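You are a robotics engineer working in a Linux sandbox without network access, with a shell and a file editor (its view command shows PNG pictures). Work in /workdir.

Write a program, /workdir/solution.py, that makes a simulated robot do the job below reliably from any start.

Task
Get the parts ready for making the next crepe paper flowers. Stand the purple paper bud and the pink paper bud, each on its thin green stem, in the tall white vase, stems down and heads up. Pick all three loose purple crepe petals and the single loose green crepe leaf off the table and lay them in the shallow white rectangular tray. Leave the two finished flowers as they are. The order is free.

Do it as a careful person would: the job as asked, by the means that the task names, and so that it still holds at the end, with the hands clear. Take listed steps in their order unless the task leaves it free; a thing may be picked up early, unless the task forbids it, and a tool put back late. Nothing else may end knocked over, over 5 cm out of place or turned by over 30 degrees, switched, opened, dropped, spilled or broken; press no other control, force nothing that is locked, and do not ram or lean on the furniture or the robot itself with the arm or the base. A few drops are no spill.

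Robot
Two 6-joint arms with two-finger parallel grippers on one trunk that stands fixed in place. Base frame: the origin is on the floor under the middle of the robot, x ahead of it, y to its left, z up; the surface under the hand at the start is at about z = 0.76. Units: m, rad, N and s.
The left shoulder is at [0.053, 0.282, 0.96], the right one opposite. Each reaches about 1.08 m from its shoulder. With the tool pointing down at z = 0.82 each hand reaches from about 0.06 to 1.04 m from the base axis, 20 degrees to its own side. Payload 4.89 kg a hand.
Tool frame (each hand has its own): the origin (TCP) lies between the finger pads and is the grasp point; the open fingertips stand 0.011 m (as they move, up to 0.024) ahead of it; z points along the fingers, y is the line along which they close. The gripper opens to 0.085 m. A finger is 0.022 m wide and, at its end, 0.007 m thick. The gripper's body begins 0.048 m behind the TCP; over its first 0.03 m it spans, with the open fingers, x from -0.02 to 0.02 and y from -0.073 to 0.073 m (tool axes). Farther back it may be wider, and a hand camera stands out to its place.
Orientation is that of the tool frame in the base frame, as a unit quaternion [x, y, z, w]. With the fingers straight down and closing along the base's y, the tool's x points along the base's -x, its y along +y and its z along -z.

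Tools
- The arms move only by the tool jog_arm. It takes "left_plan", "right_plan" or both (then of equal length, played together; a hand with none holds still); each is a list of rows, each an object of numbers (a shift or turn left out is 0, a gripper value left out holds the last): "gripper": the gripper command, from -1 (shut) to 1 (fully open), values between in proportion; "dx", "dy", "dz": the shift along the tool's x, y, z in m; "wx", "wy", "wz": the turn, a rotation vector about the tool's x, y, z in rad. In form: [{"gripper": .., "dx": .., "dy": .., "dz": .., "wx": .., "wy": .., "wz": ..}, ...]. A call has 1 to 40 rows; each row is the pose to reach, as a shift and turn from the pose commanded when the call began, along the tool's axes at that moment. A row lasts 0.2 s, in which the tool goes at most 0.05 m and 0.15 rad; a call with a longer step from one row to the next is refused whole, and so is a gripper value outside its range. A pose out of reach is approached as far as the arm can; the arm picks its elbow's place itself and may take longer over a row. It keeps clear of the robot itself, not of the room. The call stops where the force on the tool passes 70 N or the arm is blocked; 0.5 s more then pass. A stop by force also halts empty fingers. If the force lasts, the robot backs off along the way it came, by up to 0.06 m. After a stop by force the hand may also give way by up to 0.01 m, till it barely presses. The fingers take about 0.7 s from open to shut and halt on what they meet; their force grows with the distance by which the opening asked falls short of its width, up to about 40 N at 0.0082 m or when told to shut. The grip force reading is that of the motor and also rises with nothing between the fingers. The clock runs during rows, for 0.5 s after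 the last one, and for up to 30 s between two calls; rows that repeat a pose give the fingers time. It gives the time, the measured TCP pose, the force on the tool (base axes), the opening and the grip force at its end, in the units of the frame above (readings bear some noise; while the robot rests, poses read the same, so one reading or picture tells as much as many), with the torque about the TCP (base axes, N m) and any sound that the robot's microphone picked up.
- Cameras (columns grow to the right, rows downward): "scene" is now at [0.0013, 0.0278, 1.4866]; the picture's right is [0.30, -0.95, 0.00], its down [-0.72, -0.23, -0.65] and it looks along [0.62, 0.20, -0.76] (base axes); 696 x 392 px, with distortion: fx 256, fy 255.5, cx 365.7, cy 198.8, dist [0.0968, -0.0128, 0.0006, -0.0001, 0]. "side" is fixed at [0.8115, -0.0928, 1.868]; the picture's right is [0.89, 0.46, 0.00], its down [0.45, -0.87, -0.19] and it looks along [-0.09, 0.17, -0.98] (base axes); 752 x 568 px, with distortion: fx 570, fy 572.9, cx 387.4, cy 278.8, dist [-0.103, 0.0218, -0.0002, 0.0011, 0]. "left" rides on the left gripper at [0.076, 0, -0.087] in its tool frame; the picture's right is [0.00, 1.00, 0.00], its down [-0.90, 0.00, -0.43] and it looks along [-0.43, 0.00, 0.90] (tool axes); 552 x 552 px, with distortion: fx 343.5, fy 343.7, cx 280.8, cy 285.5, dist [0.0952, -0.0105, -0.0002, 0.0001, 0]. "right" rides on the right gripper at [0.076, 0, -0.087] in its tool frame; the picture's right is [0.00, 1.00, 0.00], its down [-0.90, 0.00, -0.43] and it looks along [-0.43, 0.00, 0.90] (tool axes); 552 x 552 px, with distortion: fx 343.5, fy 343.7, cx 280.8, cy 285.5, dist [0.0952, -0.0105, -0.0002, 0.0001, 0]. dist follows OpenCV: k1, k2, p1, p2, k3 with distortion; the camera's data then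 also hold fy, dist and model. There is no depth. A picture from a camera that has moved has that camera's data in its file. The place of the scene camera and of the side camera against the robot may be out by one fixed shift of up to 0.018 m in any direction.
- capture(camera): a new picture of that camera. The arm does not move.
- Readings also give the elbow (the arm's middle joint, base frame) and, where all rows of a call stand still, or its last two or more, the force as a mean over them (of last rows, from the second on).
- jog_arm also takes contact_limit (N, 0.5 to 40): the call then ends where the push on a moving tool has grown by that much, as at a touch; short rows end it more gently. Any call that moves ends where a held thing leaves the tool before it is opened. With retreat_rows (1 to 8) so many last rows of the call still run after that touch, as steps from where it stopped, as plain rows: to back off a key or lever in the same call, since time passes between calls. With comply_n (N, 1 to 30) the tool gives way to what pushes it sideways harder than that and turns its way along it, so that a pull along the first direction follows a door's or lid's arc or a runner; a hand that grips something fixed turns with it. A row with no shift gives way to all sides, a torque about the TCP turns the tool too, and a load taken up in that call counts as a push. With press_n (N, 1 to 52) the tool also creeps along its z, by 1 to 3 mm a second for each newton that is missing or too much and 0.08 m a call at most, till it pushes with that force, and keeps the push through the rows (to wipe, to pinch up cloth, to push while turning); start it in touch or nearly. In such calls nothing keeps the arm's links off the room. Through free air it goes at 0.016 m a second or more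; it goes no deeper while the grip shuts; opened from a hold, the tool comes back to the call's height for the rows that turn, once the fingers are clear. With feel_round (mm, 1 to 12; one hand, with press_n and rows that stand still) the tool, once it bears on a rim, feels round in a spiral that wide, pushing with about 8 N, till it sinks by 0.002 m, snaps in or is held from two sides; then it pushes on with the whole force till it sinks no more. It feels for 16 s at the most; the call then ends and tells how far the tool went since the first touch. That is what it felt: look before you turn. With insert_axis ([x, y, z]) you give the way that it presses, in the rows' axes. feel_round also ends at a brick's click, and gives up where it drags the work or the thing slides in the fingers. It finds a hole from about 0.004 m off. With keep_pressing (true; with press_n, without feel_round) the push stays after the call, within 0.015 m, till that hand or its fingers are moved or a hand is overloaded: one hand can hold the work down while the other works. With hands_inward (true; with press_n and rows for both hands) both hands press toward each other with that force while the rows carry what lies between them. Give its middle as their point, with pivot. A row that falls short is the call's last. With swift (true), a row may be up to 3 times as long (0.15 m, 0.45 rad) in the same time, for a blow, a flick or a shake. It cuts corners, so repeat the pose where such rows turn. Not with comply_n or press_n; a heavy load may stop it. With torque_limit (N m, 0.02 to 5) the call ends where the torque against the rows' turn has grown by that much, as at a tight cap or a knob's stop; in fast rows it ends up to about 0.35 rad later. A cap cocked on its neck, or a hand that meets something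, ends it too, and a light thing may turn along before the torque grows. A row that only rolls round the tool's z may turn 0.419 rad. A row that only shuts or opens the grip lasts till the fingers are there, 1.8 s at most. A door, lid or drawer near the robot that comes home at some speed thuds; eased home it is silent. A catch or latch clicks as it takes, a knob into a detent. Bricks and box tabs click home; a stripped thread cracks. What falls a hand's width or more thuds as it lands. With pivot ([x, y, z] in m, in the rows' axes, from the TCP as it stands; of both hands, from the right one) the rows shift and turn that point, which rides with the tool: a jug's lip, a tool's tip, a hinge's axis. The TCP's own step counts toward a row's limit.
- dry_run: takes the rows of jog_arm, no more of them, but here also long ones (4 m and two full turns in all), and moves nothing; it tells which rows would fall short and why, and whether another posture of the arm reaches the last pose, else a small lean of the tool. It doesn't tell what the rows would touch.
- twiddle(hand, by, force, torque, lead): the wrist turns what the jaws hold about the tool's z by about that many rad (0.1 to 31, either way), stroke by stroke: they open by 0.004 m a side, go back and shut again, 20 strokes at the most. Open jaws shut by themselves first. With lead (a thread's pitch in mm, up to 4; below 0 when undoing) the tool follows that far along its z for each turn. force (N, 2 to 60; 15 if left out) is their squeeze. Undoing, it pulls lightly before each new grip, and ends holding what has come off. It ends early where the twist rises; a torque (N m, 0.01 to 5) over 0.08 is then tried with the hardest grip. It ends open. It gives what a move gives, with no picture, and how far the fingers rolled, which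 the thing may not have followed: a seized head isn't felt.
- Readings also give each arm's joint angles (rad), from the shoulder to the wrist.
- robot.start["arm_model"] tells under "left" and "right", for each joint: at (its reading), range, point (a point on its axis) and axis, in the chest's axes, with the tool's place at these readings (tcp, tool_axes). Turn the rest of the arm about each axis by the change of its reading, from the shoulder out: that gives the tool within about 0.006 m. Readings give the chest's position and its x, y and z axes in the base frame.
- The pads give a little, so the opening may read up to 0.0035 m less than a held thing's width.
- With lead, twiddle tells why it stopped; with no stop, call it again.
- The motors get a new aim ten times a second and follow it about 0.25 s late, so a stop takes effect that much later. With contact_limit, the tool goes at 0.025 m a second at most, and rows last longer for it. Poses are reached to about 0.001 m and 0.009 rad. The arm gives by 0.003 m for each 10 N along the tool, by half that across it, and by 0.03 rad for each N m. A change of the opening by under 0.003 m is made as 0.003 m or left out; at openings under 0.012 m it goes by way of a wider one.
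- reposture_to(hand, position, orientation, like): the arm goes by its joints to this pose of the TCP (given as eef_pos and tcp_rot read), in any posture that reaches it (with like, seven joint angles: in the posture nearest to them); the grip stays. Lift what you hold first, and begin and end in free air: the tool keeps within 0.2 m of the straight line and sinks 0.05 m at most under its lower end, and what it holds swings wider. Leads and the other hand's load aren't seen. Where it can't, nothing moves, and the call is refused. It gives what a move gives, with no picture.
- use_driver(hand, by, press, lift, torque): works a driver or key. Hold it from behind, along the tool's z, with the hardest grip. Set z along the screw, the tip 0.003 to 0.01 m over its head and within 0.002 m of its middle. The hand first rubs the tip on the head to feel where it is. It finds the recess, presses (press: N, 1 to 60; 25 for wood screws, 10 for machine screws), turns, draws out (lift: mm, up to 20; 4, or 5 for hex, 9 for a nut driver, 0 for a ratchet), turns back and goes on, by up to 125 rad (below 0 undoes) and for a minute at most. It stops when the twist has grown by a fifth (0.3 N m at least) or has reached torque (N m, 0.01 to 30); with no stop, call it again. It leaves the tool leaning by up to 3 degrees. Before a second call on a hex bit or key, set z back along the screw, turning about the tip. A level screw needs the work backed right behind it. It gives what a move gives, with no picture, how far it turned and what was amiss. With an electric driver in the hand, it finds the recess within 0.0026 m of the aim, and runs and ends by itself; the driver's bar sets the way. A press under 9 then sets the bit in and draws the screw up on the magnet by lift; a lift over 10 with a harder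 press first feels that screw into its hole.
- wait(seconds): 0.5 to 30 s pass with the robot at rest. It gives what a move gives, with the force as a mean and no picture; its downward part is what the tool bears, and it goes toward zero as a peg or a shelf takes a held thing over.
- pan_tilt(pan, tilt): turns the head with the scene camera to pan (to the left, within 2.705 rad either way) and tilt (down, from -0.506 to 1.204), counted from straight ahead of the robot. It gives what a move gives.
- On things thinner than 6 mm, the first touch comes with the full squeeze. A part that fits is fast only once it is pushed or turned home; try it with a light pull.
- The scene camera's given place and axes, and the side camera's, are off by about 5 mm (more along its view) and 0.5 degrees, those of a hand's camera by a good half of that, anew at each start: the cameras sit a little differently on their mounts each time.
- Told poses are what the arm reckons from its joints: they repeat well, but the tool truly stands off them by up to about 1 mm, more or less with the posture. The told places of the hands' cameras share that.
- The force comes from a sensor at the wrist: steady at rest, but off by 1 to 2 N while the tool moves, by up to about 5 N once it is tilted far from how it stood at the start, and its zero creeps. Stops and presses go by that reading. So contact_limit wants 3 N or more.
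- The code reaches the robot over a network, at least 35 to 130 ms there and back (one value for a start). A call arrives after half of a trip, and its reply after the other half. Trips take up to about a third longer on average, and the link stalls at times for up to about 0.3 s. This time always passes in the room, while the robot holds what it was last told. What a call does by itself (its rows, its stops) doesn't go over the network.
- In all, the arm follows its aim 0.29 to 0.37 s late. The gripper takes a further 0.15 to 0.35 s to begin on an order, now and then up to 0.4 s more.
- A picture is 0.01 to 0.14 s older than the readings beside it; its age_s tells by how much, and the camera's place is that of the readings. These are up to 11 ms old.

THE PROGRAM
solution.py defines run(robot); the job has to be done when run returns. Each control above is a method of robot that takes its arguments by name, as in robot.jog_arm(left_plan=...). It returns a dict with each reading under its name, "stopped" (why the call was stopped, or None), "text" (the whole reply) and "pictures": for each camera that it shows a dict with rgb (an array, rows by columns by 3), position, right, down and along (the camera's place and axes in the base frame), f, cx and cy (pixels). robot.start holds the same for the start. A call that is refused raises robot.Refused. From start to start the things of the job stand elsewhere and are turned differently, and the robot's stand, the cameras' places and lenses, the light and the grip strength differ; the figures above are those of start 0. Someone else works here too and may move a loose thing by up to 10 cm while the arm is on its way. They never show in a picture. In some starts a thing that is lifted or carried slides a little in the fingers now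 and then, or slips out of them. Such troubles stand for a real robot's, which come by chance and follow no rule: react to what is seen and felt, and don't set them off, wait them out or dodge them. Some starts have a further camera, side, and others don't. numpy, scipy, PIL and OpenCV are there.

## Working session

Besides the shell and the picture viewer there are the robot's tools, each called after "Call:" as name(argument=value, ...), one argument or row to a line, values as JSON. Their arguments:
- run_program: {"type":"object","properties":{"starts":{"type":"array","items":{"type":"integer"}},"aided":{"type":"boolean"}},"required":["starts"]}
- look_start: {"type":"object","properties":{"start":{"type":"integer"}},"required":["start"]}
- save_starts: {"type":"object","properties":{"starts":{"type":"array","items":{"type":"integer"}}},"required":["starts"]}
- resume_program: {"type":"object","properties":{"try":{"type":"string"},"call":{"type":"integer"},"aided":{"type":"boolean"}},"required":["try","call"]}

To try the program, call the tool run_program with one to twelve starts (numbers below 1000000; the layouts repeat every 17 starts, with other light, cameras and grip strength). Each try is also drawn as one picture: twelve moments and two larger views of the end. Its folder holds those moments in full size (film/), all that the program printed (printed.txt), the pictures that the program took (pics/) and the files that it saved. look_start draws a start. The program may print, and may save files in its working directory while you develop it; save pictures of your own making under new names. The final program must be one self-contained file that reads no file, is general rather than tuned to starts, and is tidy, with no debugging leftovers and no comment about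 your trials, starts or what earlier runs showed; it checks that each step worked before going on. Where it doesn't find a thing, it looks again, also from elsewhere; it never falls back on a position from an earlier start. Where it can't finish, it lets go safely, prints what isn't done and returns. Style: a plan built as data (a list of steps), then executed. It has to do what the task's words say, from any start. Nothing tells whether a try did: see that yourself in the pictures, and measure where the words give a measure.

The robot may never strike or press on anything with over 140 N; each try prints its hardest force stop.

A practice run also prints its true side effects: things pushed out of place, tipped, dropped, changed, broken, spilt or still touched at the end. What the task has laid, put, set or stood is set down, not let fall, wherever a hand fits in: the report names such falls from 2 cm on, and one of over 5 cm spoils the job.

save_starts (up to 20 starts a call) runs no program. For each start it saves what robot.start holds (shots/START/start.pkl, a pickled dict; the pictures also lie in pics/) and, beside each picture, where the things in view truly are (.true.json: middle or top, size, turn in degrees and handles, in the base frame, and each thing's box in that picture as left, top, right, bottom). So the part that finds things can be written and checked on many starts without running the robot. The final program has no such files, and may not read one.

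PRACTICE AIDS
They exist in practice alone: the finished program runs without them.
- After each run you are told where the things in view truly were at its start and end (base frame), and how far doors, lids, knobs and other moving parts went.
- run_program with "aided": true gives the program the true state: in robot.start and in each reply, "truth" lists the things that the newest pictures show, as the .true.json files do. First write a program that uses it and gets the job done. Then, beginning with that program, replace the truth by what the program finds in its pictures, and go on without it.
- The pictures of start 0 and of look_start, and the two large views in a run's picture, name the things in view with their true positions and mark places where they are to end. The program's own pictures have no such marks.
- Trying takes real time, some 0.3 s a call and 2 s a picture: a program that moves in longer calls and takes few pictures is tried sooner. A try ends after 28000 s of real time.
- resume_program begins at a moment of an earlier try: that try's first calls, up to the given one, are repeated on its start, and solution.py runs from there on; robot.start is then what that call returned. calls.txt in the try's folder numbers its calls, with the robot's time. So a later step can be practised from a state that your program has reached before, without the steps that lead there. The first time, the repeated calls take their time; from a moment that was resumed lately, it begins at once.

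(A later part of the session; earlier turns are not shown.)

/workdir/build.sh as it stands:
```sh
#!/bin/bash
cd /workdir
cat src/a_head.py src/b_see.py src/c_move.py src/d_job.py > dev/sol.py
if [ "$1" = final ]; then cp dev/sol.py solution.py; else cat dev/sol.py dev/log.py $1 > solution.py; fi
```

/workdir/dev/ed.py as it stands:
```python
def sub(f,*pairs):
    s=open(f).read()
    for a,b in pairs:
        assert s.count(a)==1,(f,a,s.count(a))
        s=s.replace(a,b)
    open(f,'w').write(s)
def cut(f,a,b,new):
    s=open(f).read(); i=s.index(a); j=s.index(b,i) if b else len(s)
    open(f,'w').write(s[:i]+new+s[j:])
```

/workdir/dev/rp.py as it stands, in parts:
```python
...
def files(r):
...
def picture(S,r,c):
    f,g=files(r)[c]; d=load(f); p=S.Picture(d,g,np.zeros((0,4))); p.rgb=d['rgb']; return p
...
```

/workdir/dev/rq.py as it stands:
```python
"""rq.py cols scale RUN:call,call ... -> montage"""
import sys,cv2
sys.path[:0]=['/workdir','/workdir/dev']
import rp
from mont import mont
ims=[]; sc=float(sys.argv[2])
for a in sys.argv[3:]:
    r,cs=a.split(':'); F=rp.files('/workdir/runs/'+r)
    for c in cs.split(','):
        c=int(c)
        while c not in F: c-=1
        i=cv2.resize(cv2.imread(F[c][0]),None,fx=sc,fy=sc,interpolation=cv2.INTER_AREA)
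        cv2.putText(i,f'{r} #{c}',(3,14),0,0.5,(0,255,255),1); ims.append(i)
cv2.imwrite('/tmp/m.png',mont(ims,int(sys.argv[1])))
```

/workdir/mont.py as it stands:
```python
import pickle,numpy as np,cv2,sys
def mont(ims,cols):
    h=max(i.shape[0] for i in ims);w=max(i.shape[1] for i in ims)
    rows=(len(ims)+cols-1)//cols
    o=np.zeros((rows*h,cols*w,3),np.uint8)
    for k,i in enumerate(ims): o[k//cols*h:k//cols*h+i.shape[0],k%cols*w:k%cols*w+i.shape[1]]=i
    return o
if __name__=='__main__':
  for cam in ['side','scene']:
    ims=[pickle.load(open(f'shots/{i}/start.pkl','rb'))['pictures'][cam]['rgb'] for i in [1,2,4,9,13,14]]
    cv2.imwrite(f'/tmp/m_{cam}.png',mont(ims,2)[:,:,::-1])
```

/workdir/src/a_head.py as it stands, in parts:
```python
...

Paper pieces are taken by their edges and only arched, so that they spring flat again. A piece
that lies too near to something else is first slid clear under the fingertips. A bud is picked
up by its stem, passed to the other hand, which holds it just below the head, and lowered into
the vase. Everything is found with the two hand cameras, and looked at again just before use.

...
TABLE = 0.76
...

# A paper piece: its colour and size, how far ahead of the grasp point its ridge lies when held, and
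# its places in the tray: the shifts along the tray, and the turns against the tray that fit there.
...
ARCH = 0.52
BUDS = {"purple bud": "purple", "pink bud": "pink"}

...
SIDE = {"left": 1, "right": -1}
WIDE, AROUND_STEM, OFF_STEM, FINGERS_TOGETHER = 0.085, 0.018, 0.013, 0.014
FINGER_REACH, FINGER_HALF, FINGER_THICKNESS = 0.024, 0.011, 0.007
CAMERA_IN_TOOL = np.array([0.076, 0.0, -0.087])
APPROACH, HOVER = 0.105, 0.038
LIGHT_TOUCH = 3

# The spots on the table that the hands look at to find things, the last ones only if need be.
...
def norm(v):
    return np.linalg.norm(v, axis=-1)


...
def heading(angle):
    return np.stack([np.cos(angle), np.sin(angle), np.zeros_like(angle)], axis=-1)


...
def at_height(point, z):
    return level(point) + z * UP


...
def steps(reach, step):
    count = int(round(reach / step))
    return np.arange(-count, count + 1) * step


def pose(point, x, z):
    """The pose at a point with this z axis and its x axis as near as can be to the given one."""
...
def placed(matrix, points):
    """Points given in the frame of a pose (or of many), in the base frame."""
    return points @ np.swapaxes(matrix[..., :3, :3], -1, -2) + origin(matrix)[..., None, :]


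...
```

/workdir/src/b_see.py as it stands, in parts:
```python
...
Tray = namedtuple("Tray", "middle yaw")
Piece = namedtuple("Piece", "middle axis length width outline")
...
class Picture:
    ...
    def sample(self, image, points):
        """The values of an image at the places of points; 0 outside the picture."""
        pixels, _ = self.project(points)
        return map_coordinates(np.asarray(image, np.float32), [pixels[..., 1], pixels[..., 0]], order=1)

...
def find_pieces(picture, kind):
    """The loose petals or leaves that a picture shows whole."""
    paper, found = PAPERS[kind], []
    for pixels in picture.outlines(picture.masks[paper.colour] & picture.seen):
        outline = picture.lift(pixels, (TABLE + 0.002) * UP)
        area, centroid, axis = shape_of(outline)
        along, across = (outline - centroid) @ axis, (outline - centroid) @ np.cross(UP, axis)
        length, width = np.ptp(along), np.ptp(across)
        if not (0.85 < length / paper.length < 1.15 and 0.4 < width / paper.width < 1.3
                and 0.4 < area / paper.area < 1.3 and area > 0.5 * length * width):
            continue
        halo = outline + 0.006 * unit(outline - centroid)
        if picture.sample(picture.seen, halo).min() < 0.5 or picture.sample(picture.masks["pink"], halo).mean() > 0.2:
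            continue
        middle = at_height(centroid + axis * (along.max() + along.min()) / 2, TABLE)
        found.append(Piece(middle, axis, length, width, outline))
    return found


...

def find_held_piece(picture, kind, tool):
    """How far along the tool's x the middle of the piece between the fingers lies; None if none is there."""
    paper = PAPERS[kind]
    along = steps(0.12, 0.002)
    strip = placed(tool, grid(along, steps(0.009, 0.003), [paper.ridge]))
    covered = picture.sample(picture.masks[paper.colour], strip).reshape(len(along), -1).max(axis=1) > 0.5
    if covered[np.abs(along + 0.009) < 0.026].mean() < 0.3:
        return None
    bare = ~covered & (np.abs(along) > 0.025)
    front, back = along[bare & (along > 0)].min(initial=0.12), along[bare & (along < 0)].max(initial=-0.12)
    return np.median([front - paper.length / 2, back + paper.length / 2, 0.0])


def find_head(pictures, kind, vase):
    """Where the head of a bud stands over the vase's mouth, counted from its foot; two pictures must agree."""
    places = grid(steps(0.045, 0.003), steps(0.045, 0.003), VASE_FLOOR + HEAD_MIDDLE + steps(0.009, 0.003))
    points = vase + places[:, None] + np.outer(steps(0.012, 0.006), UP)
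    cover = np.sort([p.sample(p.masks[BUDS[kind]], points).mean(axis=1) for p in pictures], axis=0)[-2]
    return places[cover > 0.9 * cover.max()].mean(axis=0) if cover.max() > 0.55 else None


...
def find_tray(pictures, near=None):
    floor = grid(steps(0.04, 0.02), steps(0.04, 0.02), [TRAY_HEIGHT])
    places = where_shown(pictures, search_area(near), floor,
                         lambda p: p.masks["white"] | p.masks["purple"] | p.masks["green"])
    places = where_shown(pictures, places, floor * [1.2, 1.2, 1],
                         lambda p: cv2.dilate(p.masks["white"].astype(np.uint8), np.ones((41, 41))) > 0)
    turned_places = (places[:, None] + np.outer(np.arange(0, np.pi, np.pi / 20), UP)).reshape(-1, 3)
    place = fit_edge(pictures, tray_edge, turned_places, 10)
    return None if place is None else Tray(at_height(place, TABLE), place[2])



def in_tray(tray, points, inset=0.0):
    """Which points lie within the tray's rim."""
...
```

View /tmp/m.png

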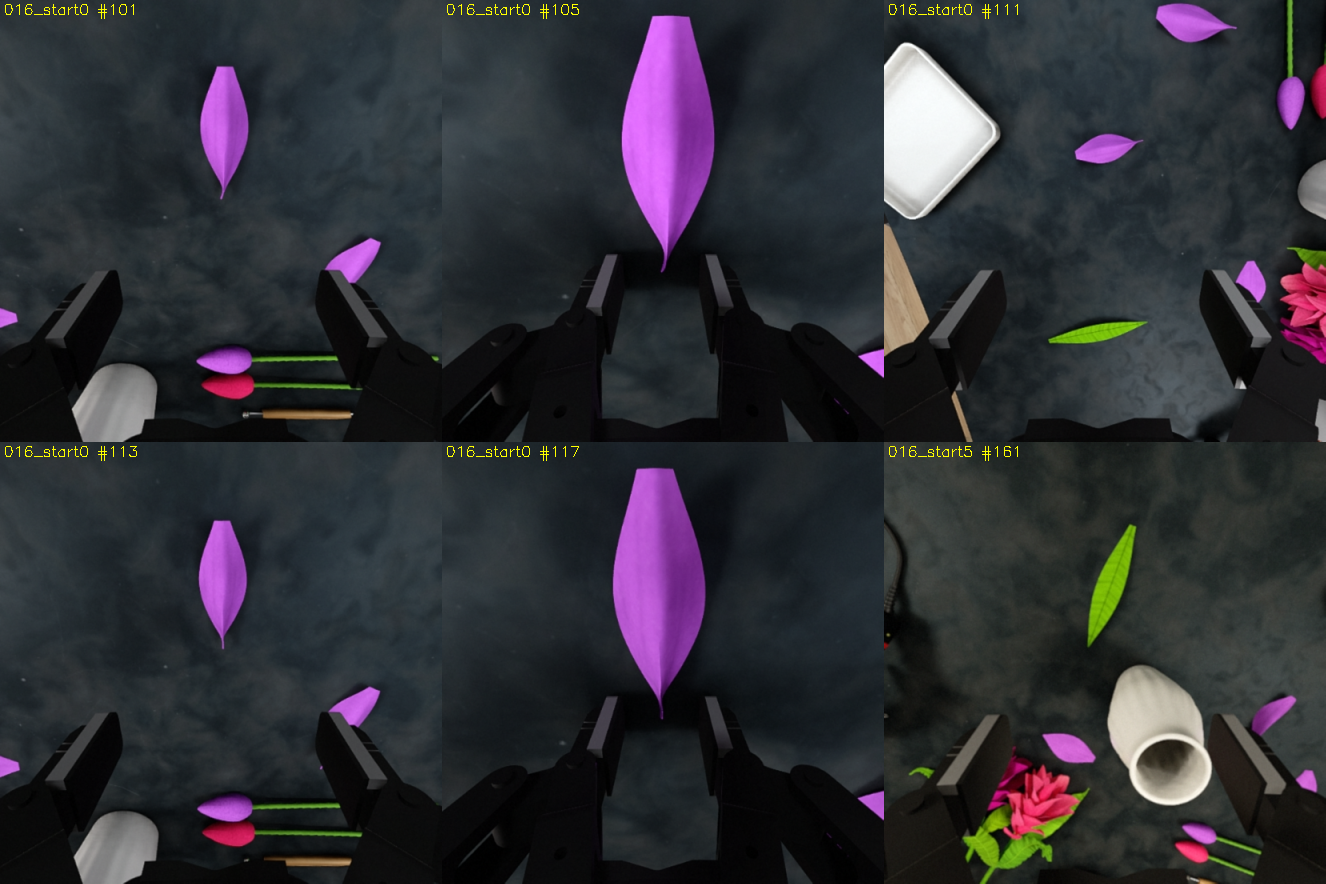

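```bash
cd /workdir && cat dev/t_held.py && python - <<'E'
import sys; sys.path.insert(0,'dev')
from ed import sub,cut
sub('src/a_head.py',
("""Paper pieces are taken by their edges and only arched, so that they spring flat again. A piece
that lies too near to something else is first slid clear under the fingertips. A bud is picked
up by its stem, passed to the other hand, which holds it just below the head, and lowered into
the vase. Everything is found with the two hand cameras, and looked at again just before use.""",
"""Paper pieces are pinched at the very tip, so that they are not crushed. A piece that lies too
near to something else is first slid clear under the fingertips. A bud is picked up by its stem,
passed to the other hand, which holds it just below the head, and lowered into the vase.
Everything is found with the two hand cameras, and looked at again just before it is used."""))
cut('src/a_head.py','# A paper piece: its colour','BUDS = {','''# A paper piece: its colour and size; how much of its tip (and of its blunt end, if that will do too)
# goes between the fingers; how far from them lies the point that is put on its place in the tray;
# and these places: the shifts along the tray, and the turns against the tray that fit there.
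Paper = namedtuple("Paper", "colour length width area bites middle shifts turns")
PAPERS = {
    "petal": Paper("purple", 0.088, 0.047, 0.0027, (0.0095,), 0.039, (-0.036, 0.036, 0.0), (1.57, 1.3, 1.84, 1.0, 2.14)),
    "leaf": Paper("green", 0.160, 0.038, 0.0040, (0.024, 0.018), 0.064, (0.0,), (0.58, -0.58)),
}
''')
sub('src/a_head.py',
("WIDE, AROUND_STEM, OFF_STEM, FINGERS_TOGETHER = 0.085, 0.018, 0.013, 0.014\n","WIDE, AROUND_TIP, OFF_TIP, AROUND_STEM, OFF_STEM, FINGERS_TOGETHER = 0.085, 0.036, 0.02, 0.018, 0.013, 0.014\n"),
("CAMERA_IN_TOOL =","PINCH_IN_TOOL = np.array([FINGER_HALF, 0.0, 0.014])\nCAMERA_IN_TOOL ="),
("LIGHT_TOUCH = 3\n","LIGHT_TOUCH, SNAG = 3, 10\n"))
sub('src/b_see.py',
('''    """The loose petals or leaves that a picture shows whole."""''','''    """The petals or leaves that a picture shows whole, each with its axis from the tip to the blunt end."""'''),
('''        found.append(Piece(middle, axis, length, width, outline))
    return found
''','''        front, back = (np.ptp(across[way > way.max() - 0.004]) for way in (along, -along))
        found.append(Piece(middle, axis if front > back else -axis, length, width, outline))
    return found


def end_of(piece, inward):
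    """The end of a piece from which it runs this way."""
    along = piece.outline @ inward
    return at_height(piece.outline[along < along.min() + 0.002].mean(axis=0) - 0.001 * inward, TABLE)
'''),
("    return None if place is None else Tray(at_height(place, TABLE), place[2])\n\n\n\n","    return None if place is None else Tray(at_height(place, TABLE), place[2])\n\n\n"))
cut('src/b_see.py','def find_held_piece','def find_head','''def find_held_piece(picture, kind, tool):
    """The angle by which the piece between the fingers points off the tool's x; None if none is there."""
    angles = steps(0.9, 0.02)
    spokes = PINCH_IN_TOOL + heading(angles)[:, None] * np.linspace(0.009, 0.07, 20)[:, None]
    covered = picture.sample(picture.masks[PAPERS[kind].colour], placed(tool, spokes))
    scores = covered.mean(axis=1) * (covered[:, :5].mean(axis=1) > 0.6)
    return angles[scores > 0.95 * scores.max()].mean() if scores.max() > 0.75 else None


''')
E
cat > dev/t_held.py <<'E'
import sys,glob,re,json; sys.path[:0]=['/workdir','/workdir/dev']
import numpy as np, sol as S, rp
def tool_of(p):
    T=np.array([[0, 1, 0], [-0.903, 0, -0.43], [-0.43, 0, 0.903]])
    R=p.axes.T@T
    return S.pose(p.eye-R@S.CAMERA_IN_TOOL,R[:,0],R[:,2])
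if __name__=='__main__':
  for pat in sys.argv[1:]:
    for d in sorted(glob.glob('/workdir/runs/'+pat+'*')):
        F=rp.files(d); cur=None; T={}
        for l in open(d+'/log.txt'):
            m=re.match(r'\s+#(\d+) capture',l)
            if m: cur=int(m[1]); T[cur]=[]
            m=re.match(r'\s+truth crepe (\w+) (\[.*?\])',l)
            if m: T[cur].append((m[1],np.array(json.loads(m[2]))))
        for c in F:
            if F[c][1]>0.004: continue
            p=rp.picture(S,d,c); tool=tool_of(p); out=[]
            for kind in S.PAPERS:
                a=S.find_held_piece(p,kind,tool)
                locs=[S.placed(np.linalg.inv(tool),q[None])[0] for k,q in T[c] if k==kind]
                loc=min(locs,key=np.linalg.norm,default=None)
                held=loc is not None and np.linalg.norm(loc)<0.095 and loc[2]<0.04
                if held or a is not None:
                    out.append(f"{kind} true {None if loc is None else (loc*1000).round()} {'%.2f'%np.arctan2(loc[1],loc[0]-0.011) if held else 'NOT'} seen {a if a is None else round(a,2)}"+(' <<<<' if held!=(a is not None) else ''))
            print(d[-12:],c,*out)
E
./build.sh; python dev/t_held.py 015 016 2>&1 | awk 'NF>2' | awk 'NR%2==0 || /<<<</'
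```

```text
import sys,re,glob,cv2,numpy as np
sys.path[:0]=['/workdir','/workdir/dev']
import sol as S, rp
from mont import mont
def tool_of(p):
    # tool pose from the camera data
    T=np.array([[0, 1, 0], [-0.903, 0, -0.43], [-0.43, 0, 0.903]])
    R=p.axes.T@T
    return S.pose(p.eye-R@S.CAMERA_IN_TOOL,R[:,0],R[:,2])
def cases(run):
    d=rp.rundir(run); out=[]; last=None; kind=None; truth=[]
    for l in open(d+'/log.txt'):
        m=re.match(r'\s+#(\d+) capture',l)
        if m: last=int(m[1]); truth=[]
        m=re.match(r'\s+truth crepe (\w+) \[(.*?)\]',l)
        if m: truth.append((m[1],np.array(eval(m[2]))))
        m=re.match(r'>> lay_in_tray \[., (\w+)',l)
        if m: kind=m[1]
        if '= find_held_piece' in l: out.append((last,kind,truth,l.split()[2]))
    return out
if __name__=='__main__':
    ims=[]
    for run in sys.argv[1:]:
        for c,kind,truth,res in cases(run):
            p=rp.picture(S,run,c); tool=tool_of(p)
            loc=[(np.linalg.inv(tool)@np.r_[t,1])[:3] for k,t in truth if k==kind]
            loc=min(loc,key=np.linalg.norm) if loc else None
            r=S.find_held_piece(p,kind,tool)
            print(run,c,kind,'logged',res[:6],'now',r if r is None else np.round(r,3),'true',None if loc is None else loc.round(3))
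            im=cv2.cvtColor(p.rgb,cv2.COLOR_RGB2BGR)[100:,150:400].copy(); cv2.putText(im,'%s %d'%(run[-3:],c),(3,14),0,0.5,(0,255,255),1); ims.append(cv2.resize(im,None,fx=.6,fy=.6,interpolation=cv2.INTER_AREA))
    cv2.imwrite('/tmp/m.png',mont(ims,10))
s/015_start0 21 petal true [35. -1.  9.] -0.03 seen -0.14
s/015_start0 40 petal true [36. -3.  7.] -0.11 seen -0.26
s/015_start0 60 leaf true [63. 23. 12.] 0.42 seen 0.22
/015_start11 21 petal true [42.  1.  8.] 0.04 seen 0.05
/015_start11 39 petal true [32. -2.  5.] -0.09 seen None <<<<
/015_start11 42 petal true [32. -2.  5.] -0.09 seen None <<<<
/015_start11 65 leaf true [64. -4. 17.] -0.07 seen 0.12
/015_start12 18 petal true [31. -0.  7.] -0.02 seen None <<<<
/015_start12 21 petal true [31. -1.  7.] -0.06 seen None <<<<
/015_start12 43 petal true [36. -4.  3.] -0.17 seen -0.18
/015_start12 66 leaf true [53. 18. 10.] 0.40 seen 0.33
s/015_start2 18 petal true [36. -2.  7.] -0.07 seen None <<<<
s/015_start2 21 petal true [36. -2.  7.] -0.06 seen None <<<<
s/015_start2 42 petal true [36. -3.  4.] -0.11 seen -0.13
s/015_start2 65 leaf true [55. -5. 14.] -0.11 seen -0.1
s/015_start4 22 petal true [38. -2.  9.] -0.08 seen -0.12
s/015_start4 43 petal true [45. -7.  8.] -0.21 seen -0.25
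s/015_start4 68 leaf true [ 62. -17.  14.] -0.33 seen -0.12
s/015_start5 19 petal true [41.  3.  6.] 0.12 seen None <<<<
s/015_start5 22 petal true [40.  4.  7.] 0.12 seen None <<<<
s/015_start5 43 petal true [38. -2.  6.] -0.08 seen -0.29
s/015_start5 68 leaf true [56. 13. 14.] 0.27 seen 0.18
s/015_start6 18 petal true [27. -2.  9.] -0.10 seen None <<<<
s/015_start6 21 petal true [26. -2.  9.] -0.11 seen None <<<<
s/015_start6 44 leaf true [70. -4.  6.] -0.08 seen -0.12
s/015_start7 18 petal true [31. -2.  9.] -0.10 seen None <<<<
s/015_start7 21 petal true [30. -2.  9.] -0.10 seen None <<<<
s/015_start7 41 petal true [34. -2.  6.] -0.07 seen 0.08
s/015_start7 65 leaf true [70. 13.  9.] 0.22 seen 0.04
s/016_start0 137 leaf true [73.  1.  5.] 0.02 seen -0.12
/016_start11 42 petal true [47. -2. 14.] -0.06 seen -0.06
/016_start11 82 petal true [47. -1. 15.] -0.02 seen 0.0
/016_start11 170 leaf true [70. -1. 10.] -0.02 seen 0.23
/016_start12 112 petal true [51. -4.  9.] -0.09 seen -0.05
/016_start12 160 leaf true [71.  7.  5.] 0.12 seen 0.11
s/016_start2 78 petal true [52.  1. 20.] 0.01 seen 0.06
s/016_start2 150 leaf true [ 68. -17.  11.] -0.28 seen -0.17
s/016_start5 64 petal true [51. -2. 20.] -0.05 seen -0.22
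s/016_start5 178 leaf true [75. -5. 21.] -0.08 seen -0.07
s/016_start7 161 leaf true [76. -6. 20.] -0.09 seen -0.21
```

```bash
cd /workdir && python dev/rq.py 5 0.5 015_start11:42,65 015_start12:21,66 015_start5:22,43 015_start0:40,60 015_start4:68 015_start7:41,65 016_start11:170 016_start5:64 016_start7:161 016_start0:137
```

```text
(no output)
```

View /tmp/m.png

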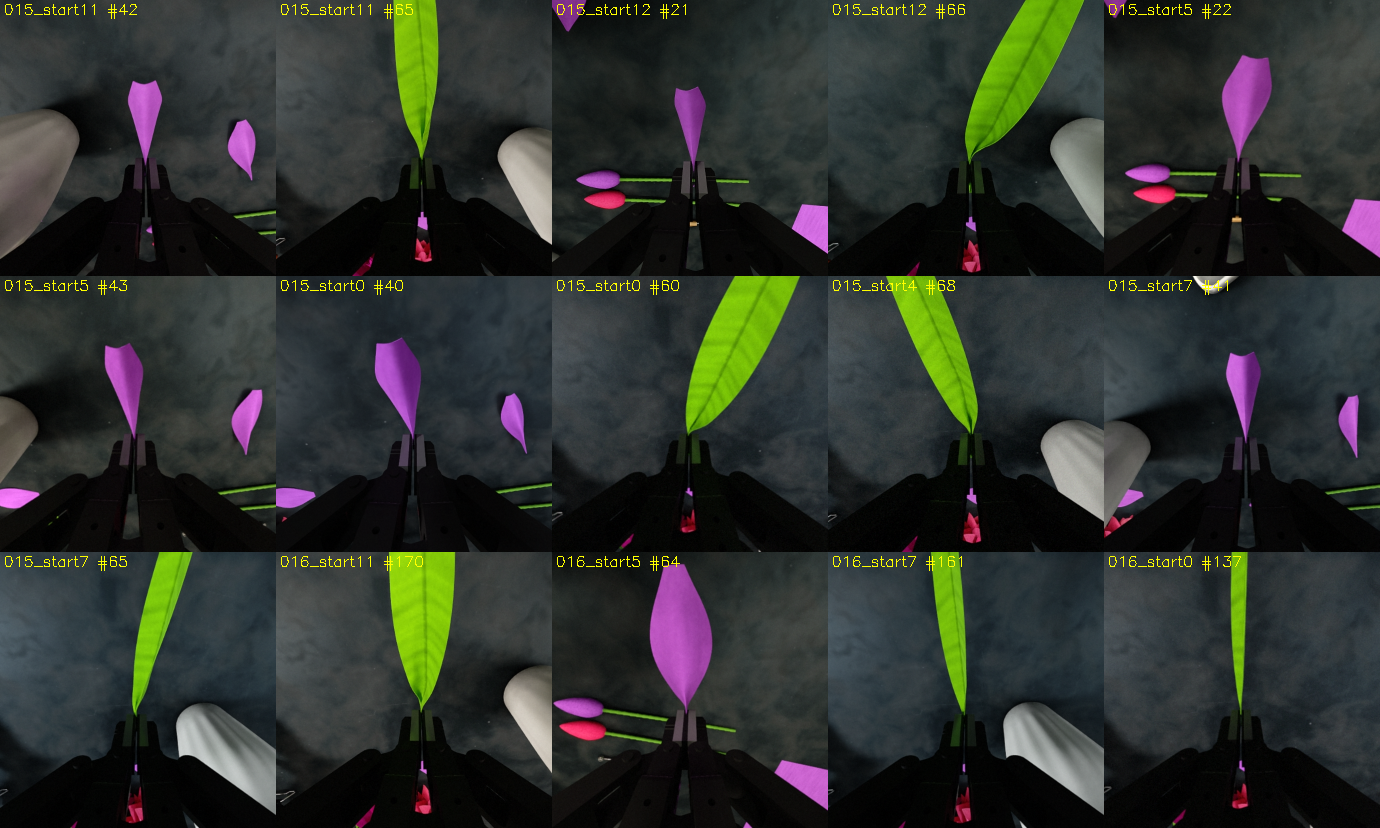

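```bash
cd /workdir && python - <<'E'
import sys; sys.path.insert(0,'dev')
from ed import sub,cut
cut('src/b_see.py','def find_held_piece','def find_head','''def find_held_piece(picture, kind, tool):
    """The angle by which the piece between the fingers points off the tool's x; None if none is there."""
    angles, radii = steps(1.0, 0.02), np.arange(0.008, 0.1, 0.002)
    spokes = PINCH_IN_TOOL + heading(angles)[:, None] * radii[:, None]
    covered = picture.sample(picture.masks[PAPERS[kind].colour], placed(tool, spokes)) > 0.5
    joined = np.logical_and.accumulate(covered.any(axis=0))
    if not joined[radii < 0.03].all():
        return None
    return np.average(angles, weights=(covered & joined) @ radii ** 2)


''')
E
./build.sh; python dev/t_held.py 014 015 016 2>&1 | awk 'NF>2' | awk 'NR%4==0 || /<<<</'
```

```text
/014_start11 18 petal true [-29.   2.  10.] 3.09 seen None <<<<
/014_start11 21 petal true [-28.   2.   9.] 3.08 seen None <<<<
s/014_start2 21 petal true [34.  6. 15.] 0.26 seen 0.34
s/014_start5 19 petal true [-34.   1.   6.] 3.13 seen None <<<<
s/014_start5 22 petal true [-34.   1.   5.] 3.13 seen None <<<<
s/014_start5 43 petal true [  1. -32.  27.] -1.87 seen -0.9
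s/014_start7 37 petal true [-37.  -1.   8.] -3.12 seen None <<<<
s/014_start7 40 petal true [-36.  -0.   7.] -3.13 seen None <<<<
s/014_start7 63 leaf true [64. -2.  3.] -0.04 seen -0.1
s/015_start0 40 petal true [36. -3.  7.] -0.11 seen -0.23
/015_start11 21 petal true [42.  1.  8.] 0.04 seen 0.03
/015_start11 65 leaf true [64. -4. 17.] -0.07 seen 0.01
/015_start12 43 petal true [36. -4.  3.] -0.17 seen -0.17
s/015_start2 21 petal true [36. -2.  7.] -0.06 seen 0.01
s/015_start2 65 leaf true [55. -5. 14.] -0.11 seen -0.1
s/015_start4 43 petal true [45. -7.  8.] -0.21 seen -0.32
s/015_start5 22 petal true [40.  4.  7.] 0.12 seen 0.01
s/015_start5 68 leaf true [56. 13. 14.] 0.27 seen 0.27
s/015_start6 44 leaf true [70. -4.  6.] -0.08 seen -0.12
s/015_start7 41 petal true [34. -2.  6.] -0.07 seen -0.02
s/016_start0 137 leaf true [73.  1.  5.] 0.02 seen -0.06
/016_start11 82 petal true [47. -1. 15.] -0.02 seen -0.01
/016_start12 112 petal true [51. -4.  9.] -0.09 seen -0.06
s/016_start2 78 petal true [52.  1. 20.] 0.01 seen 0.06
s/016_start5 64 petal true [51. -2. 20.] -0.05 seen -0.13
s/016_start7 161 leaf true [76. -6. 20.] -0.09 seen -0.16
```

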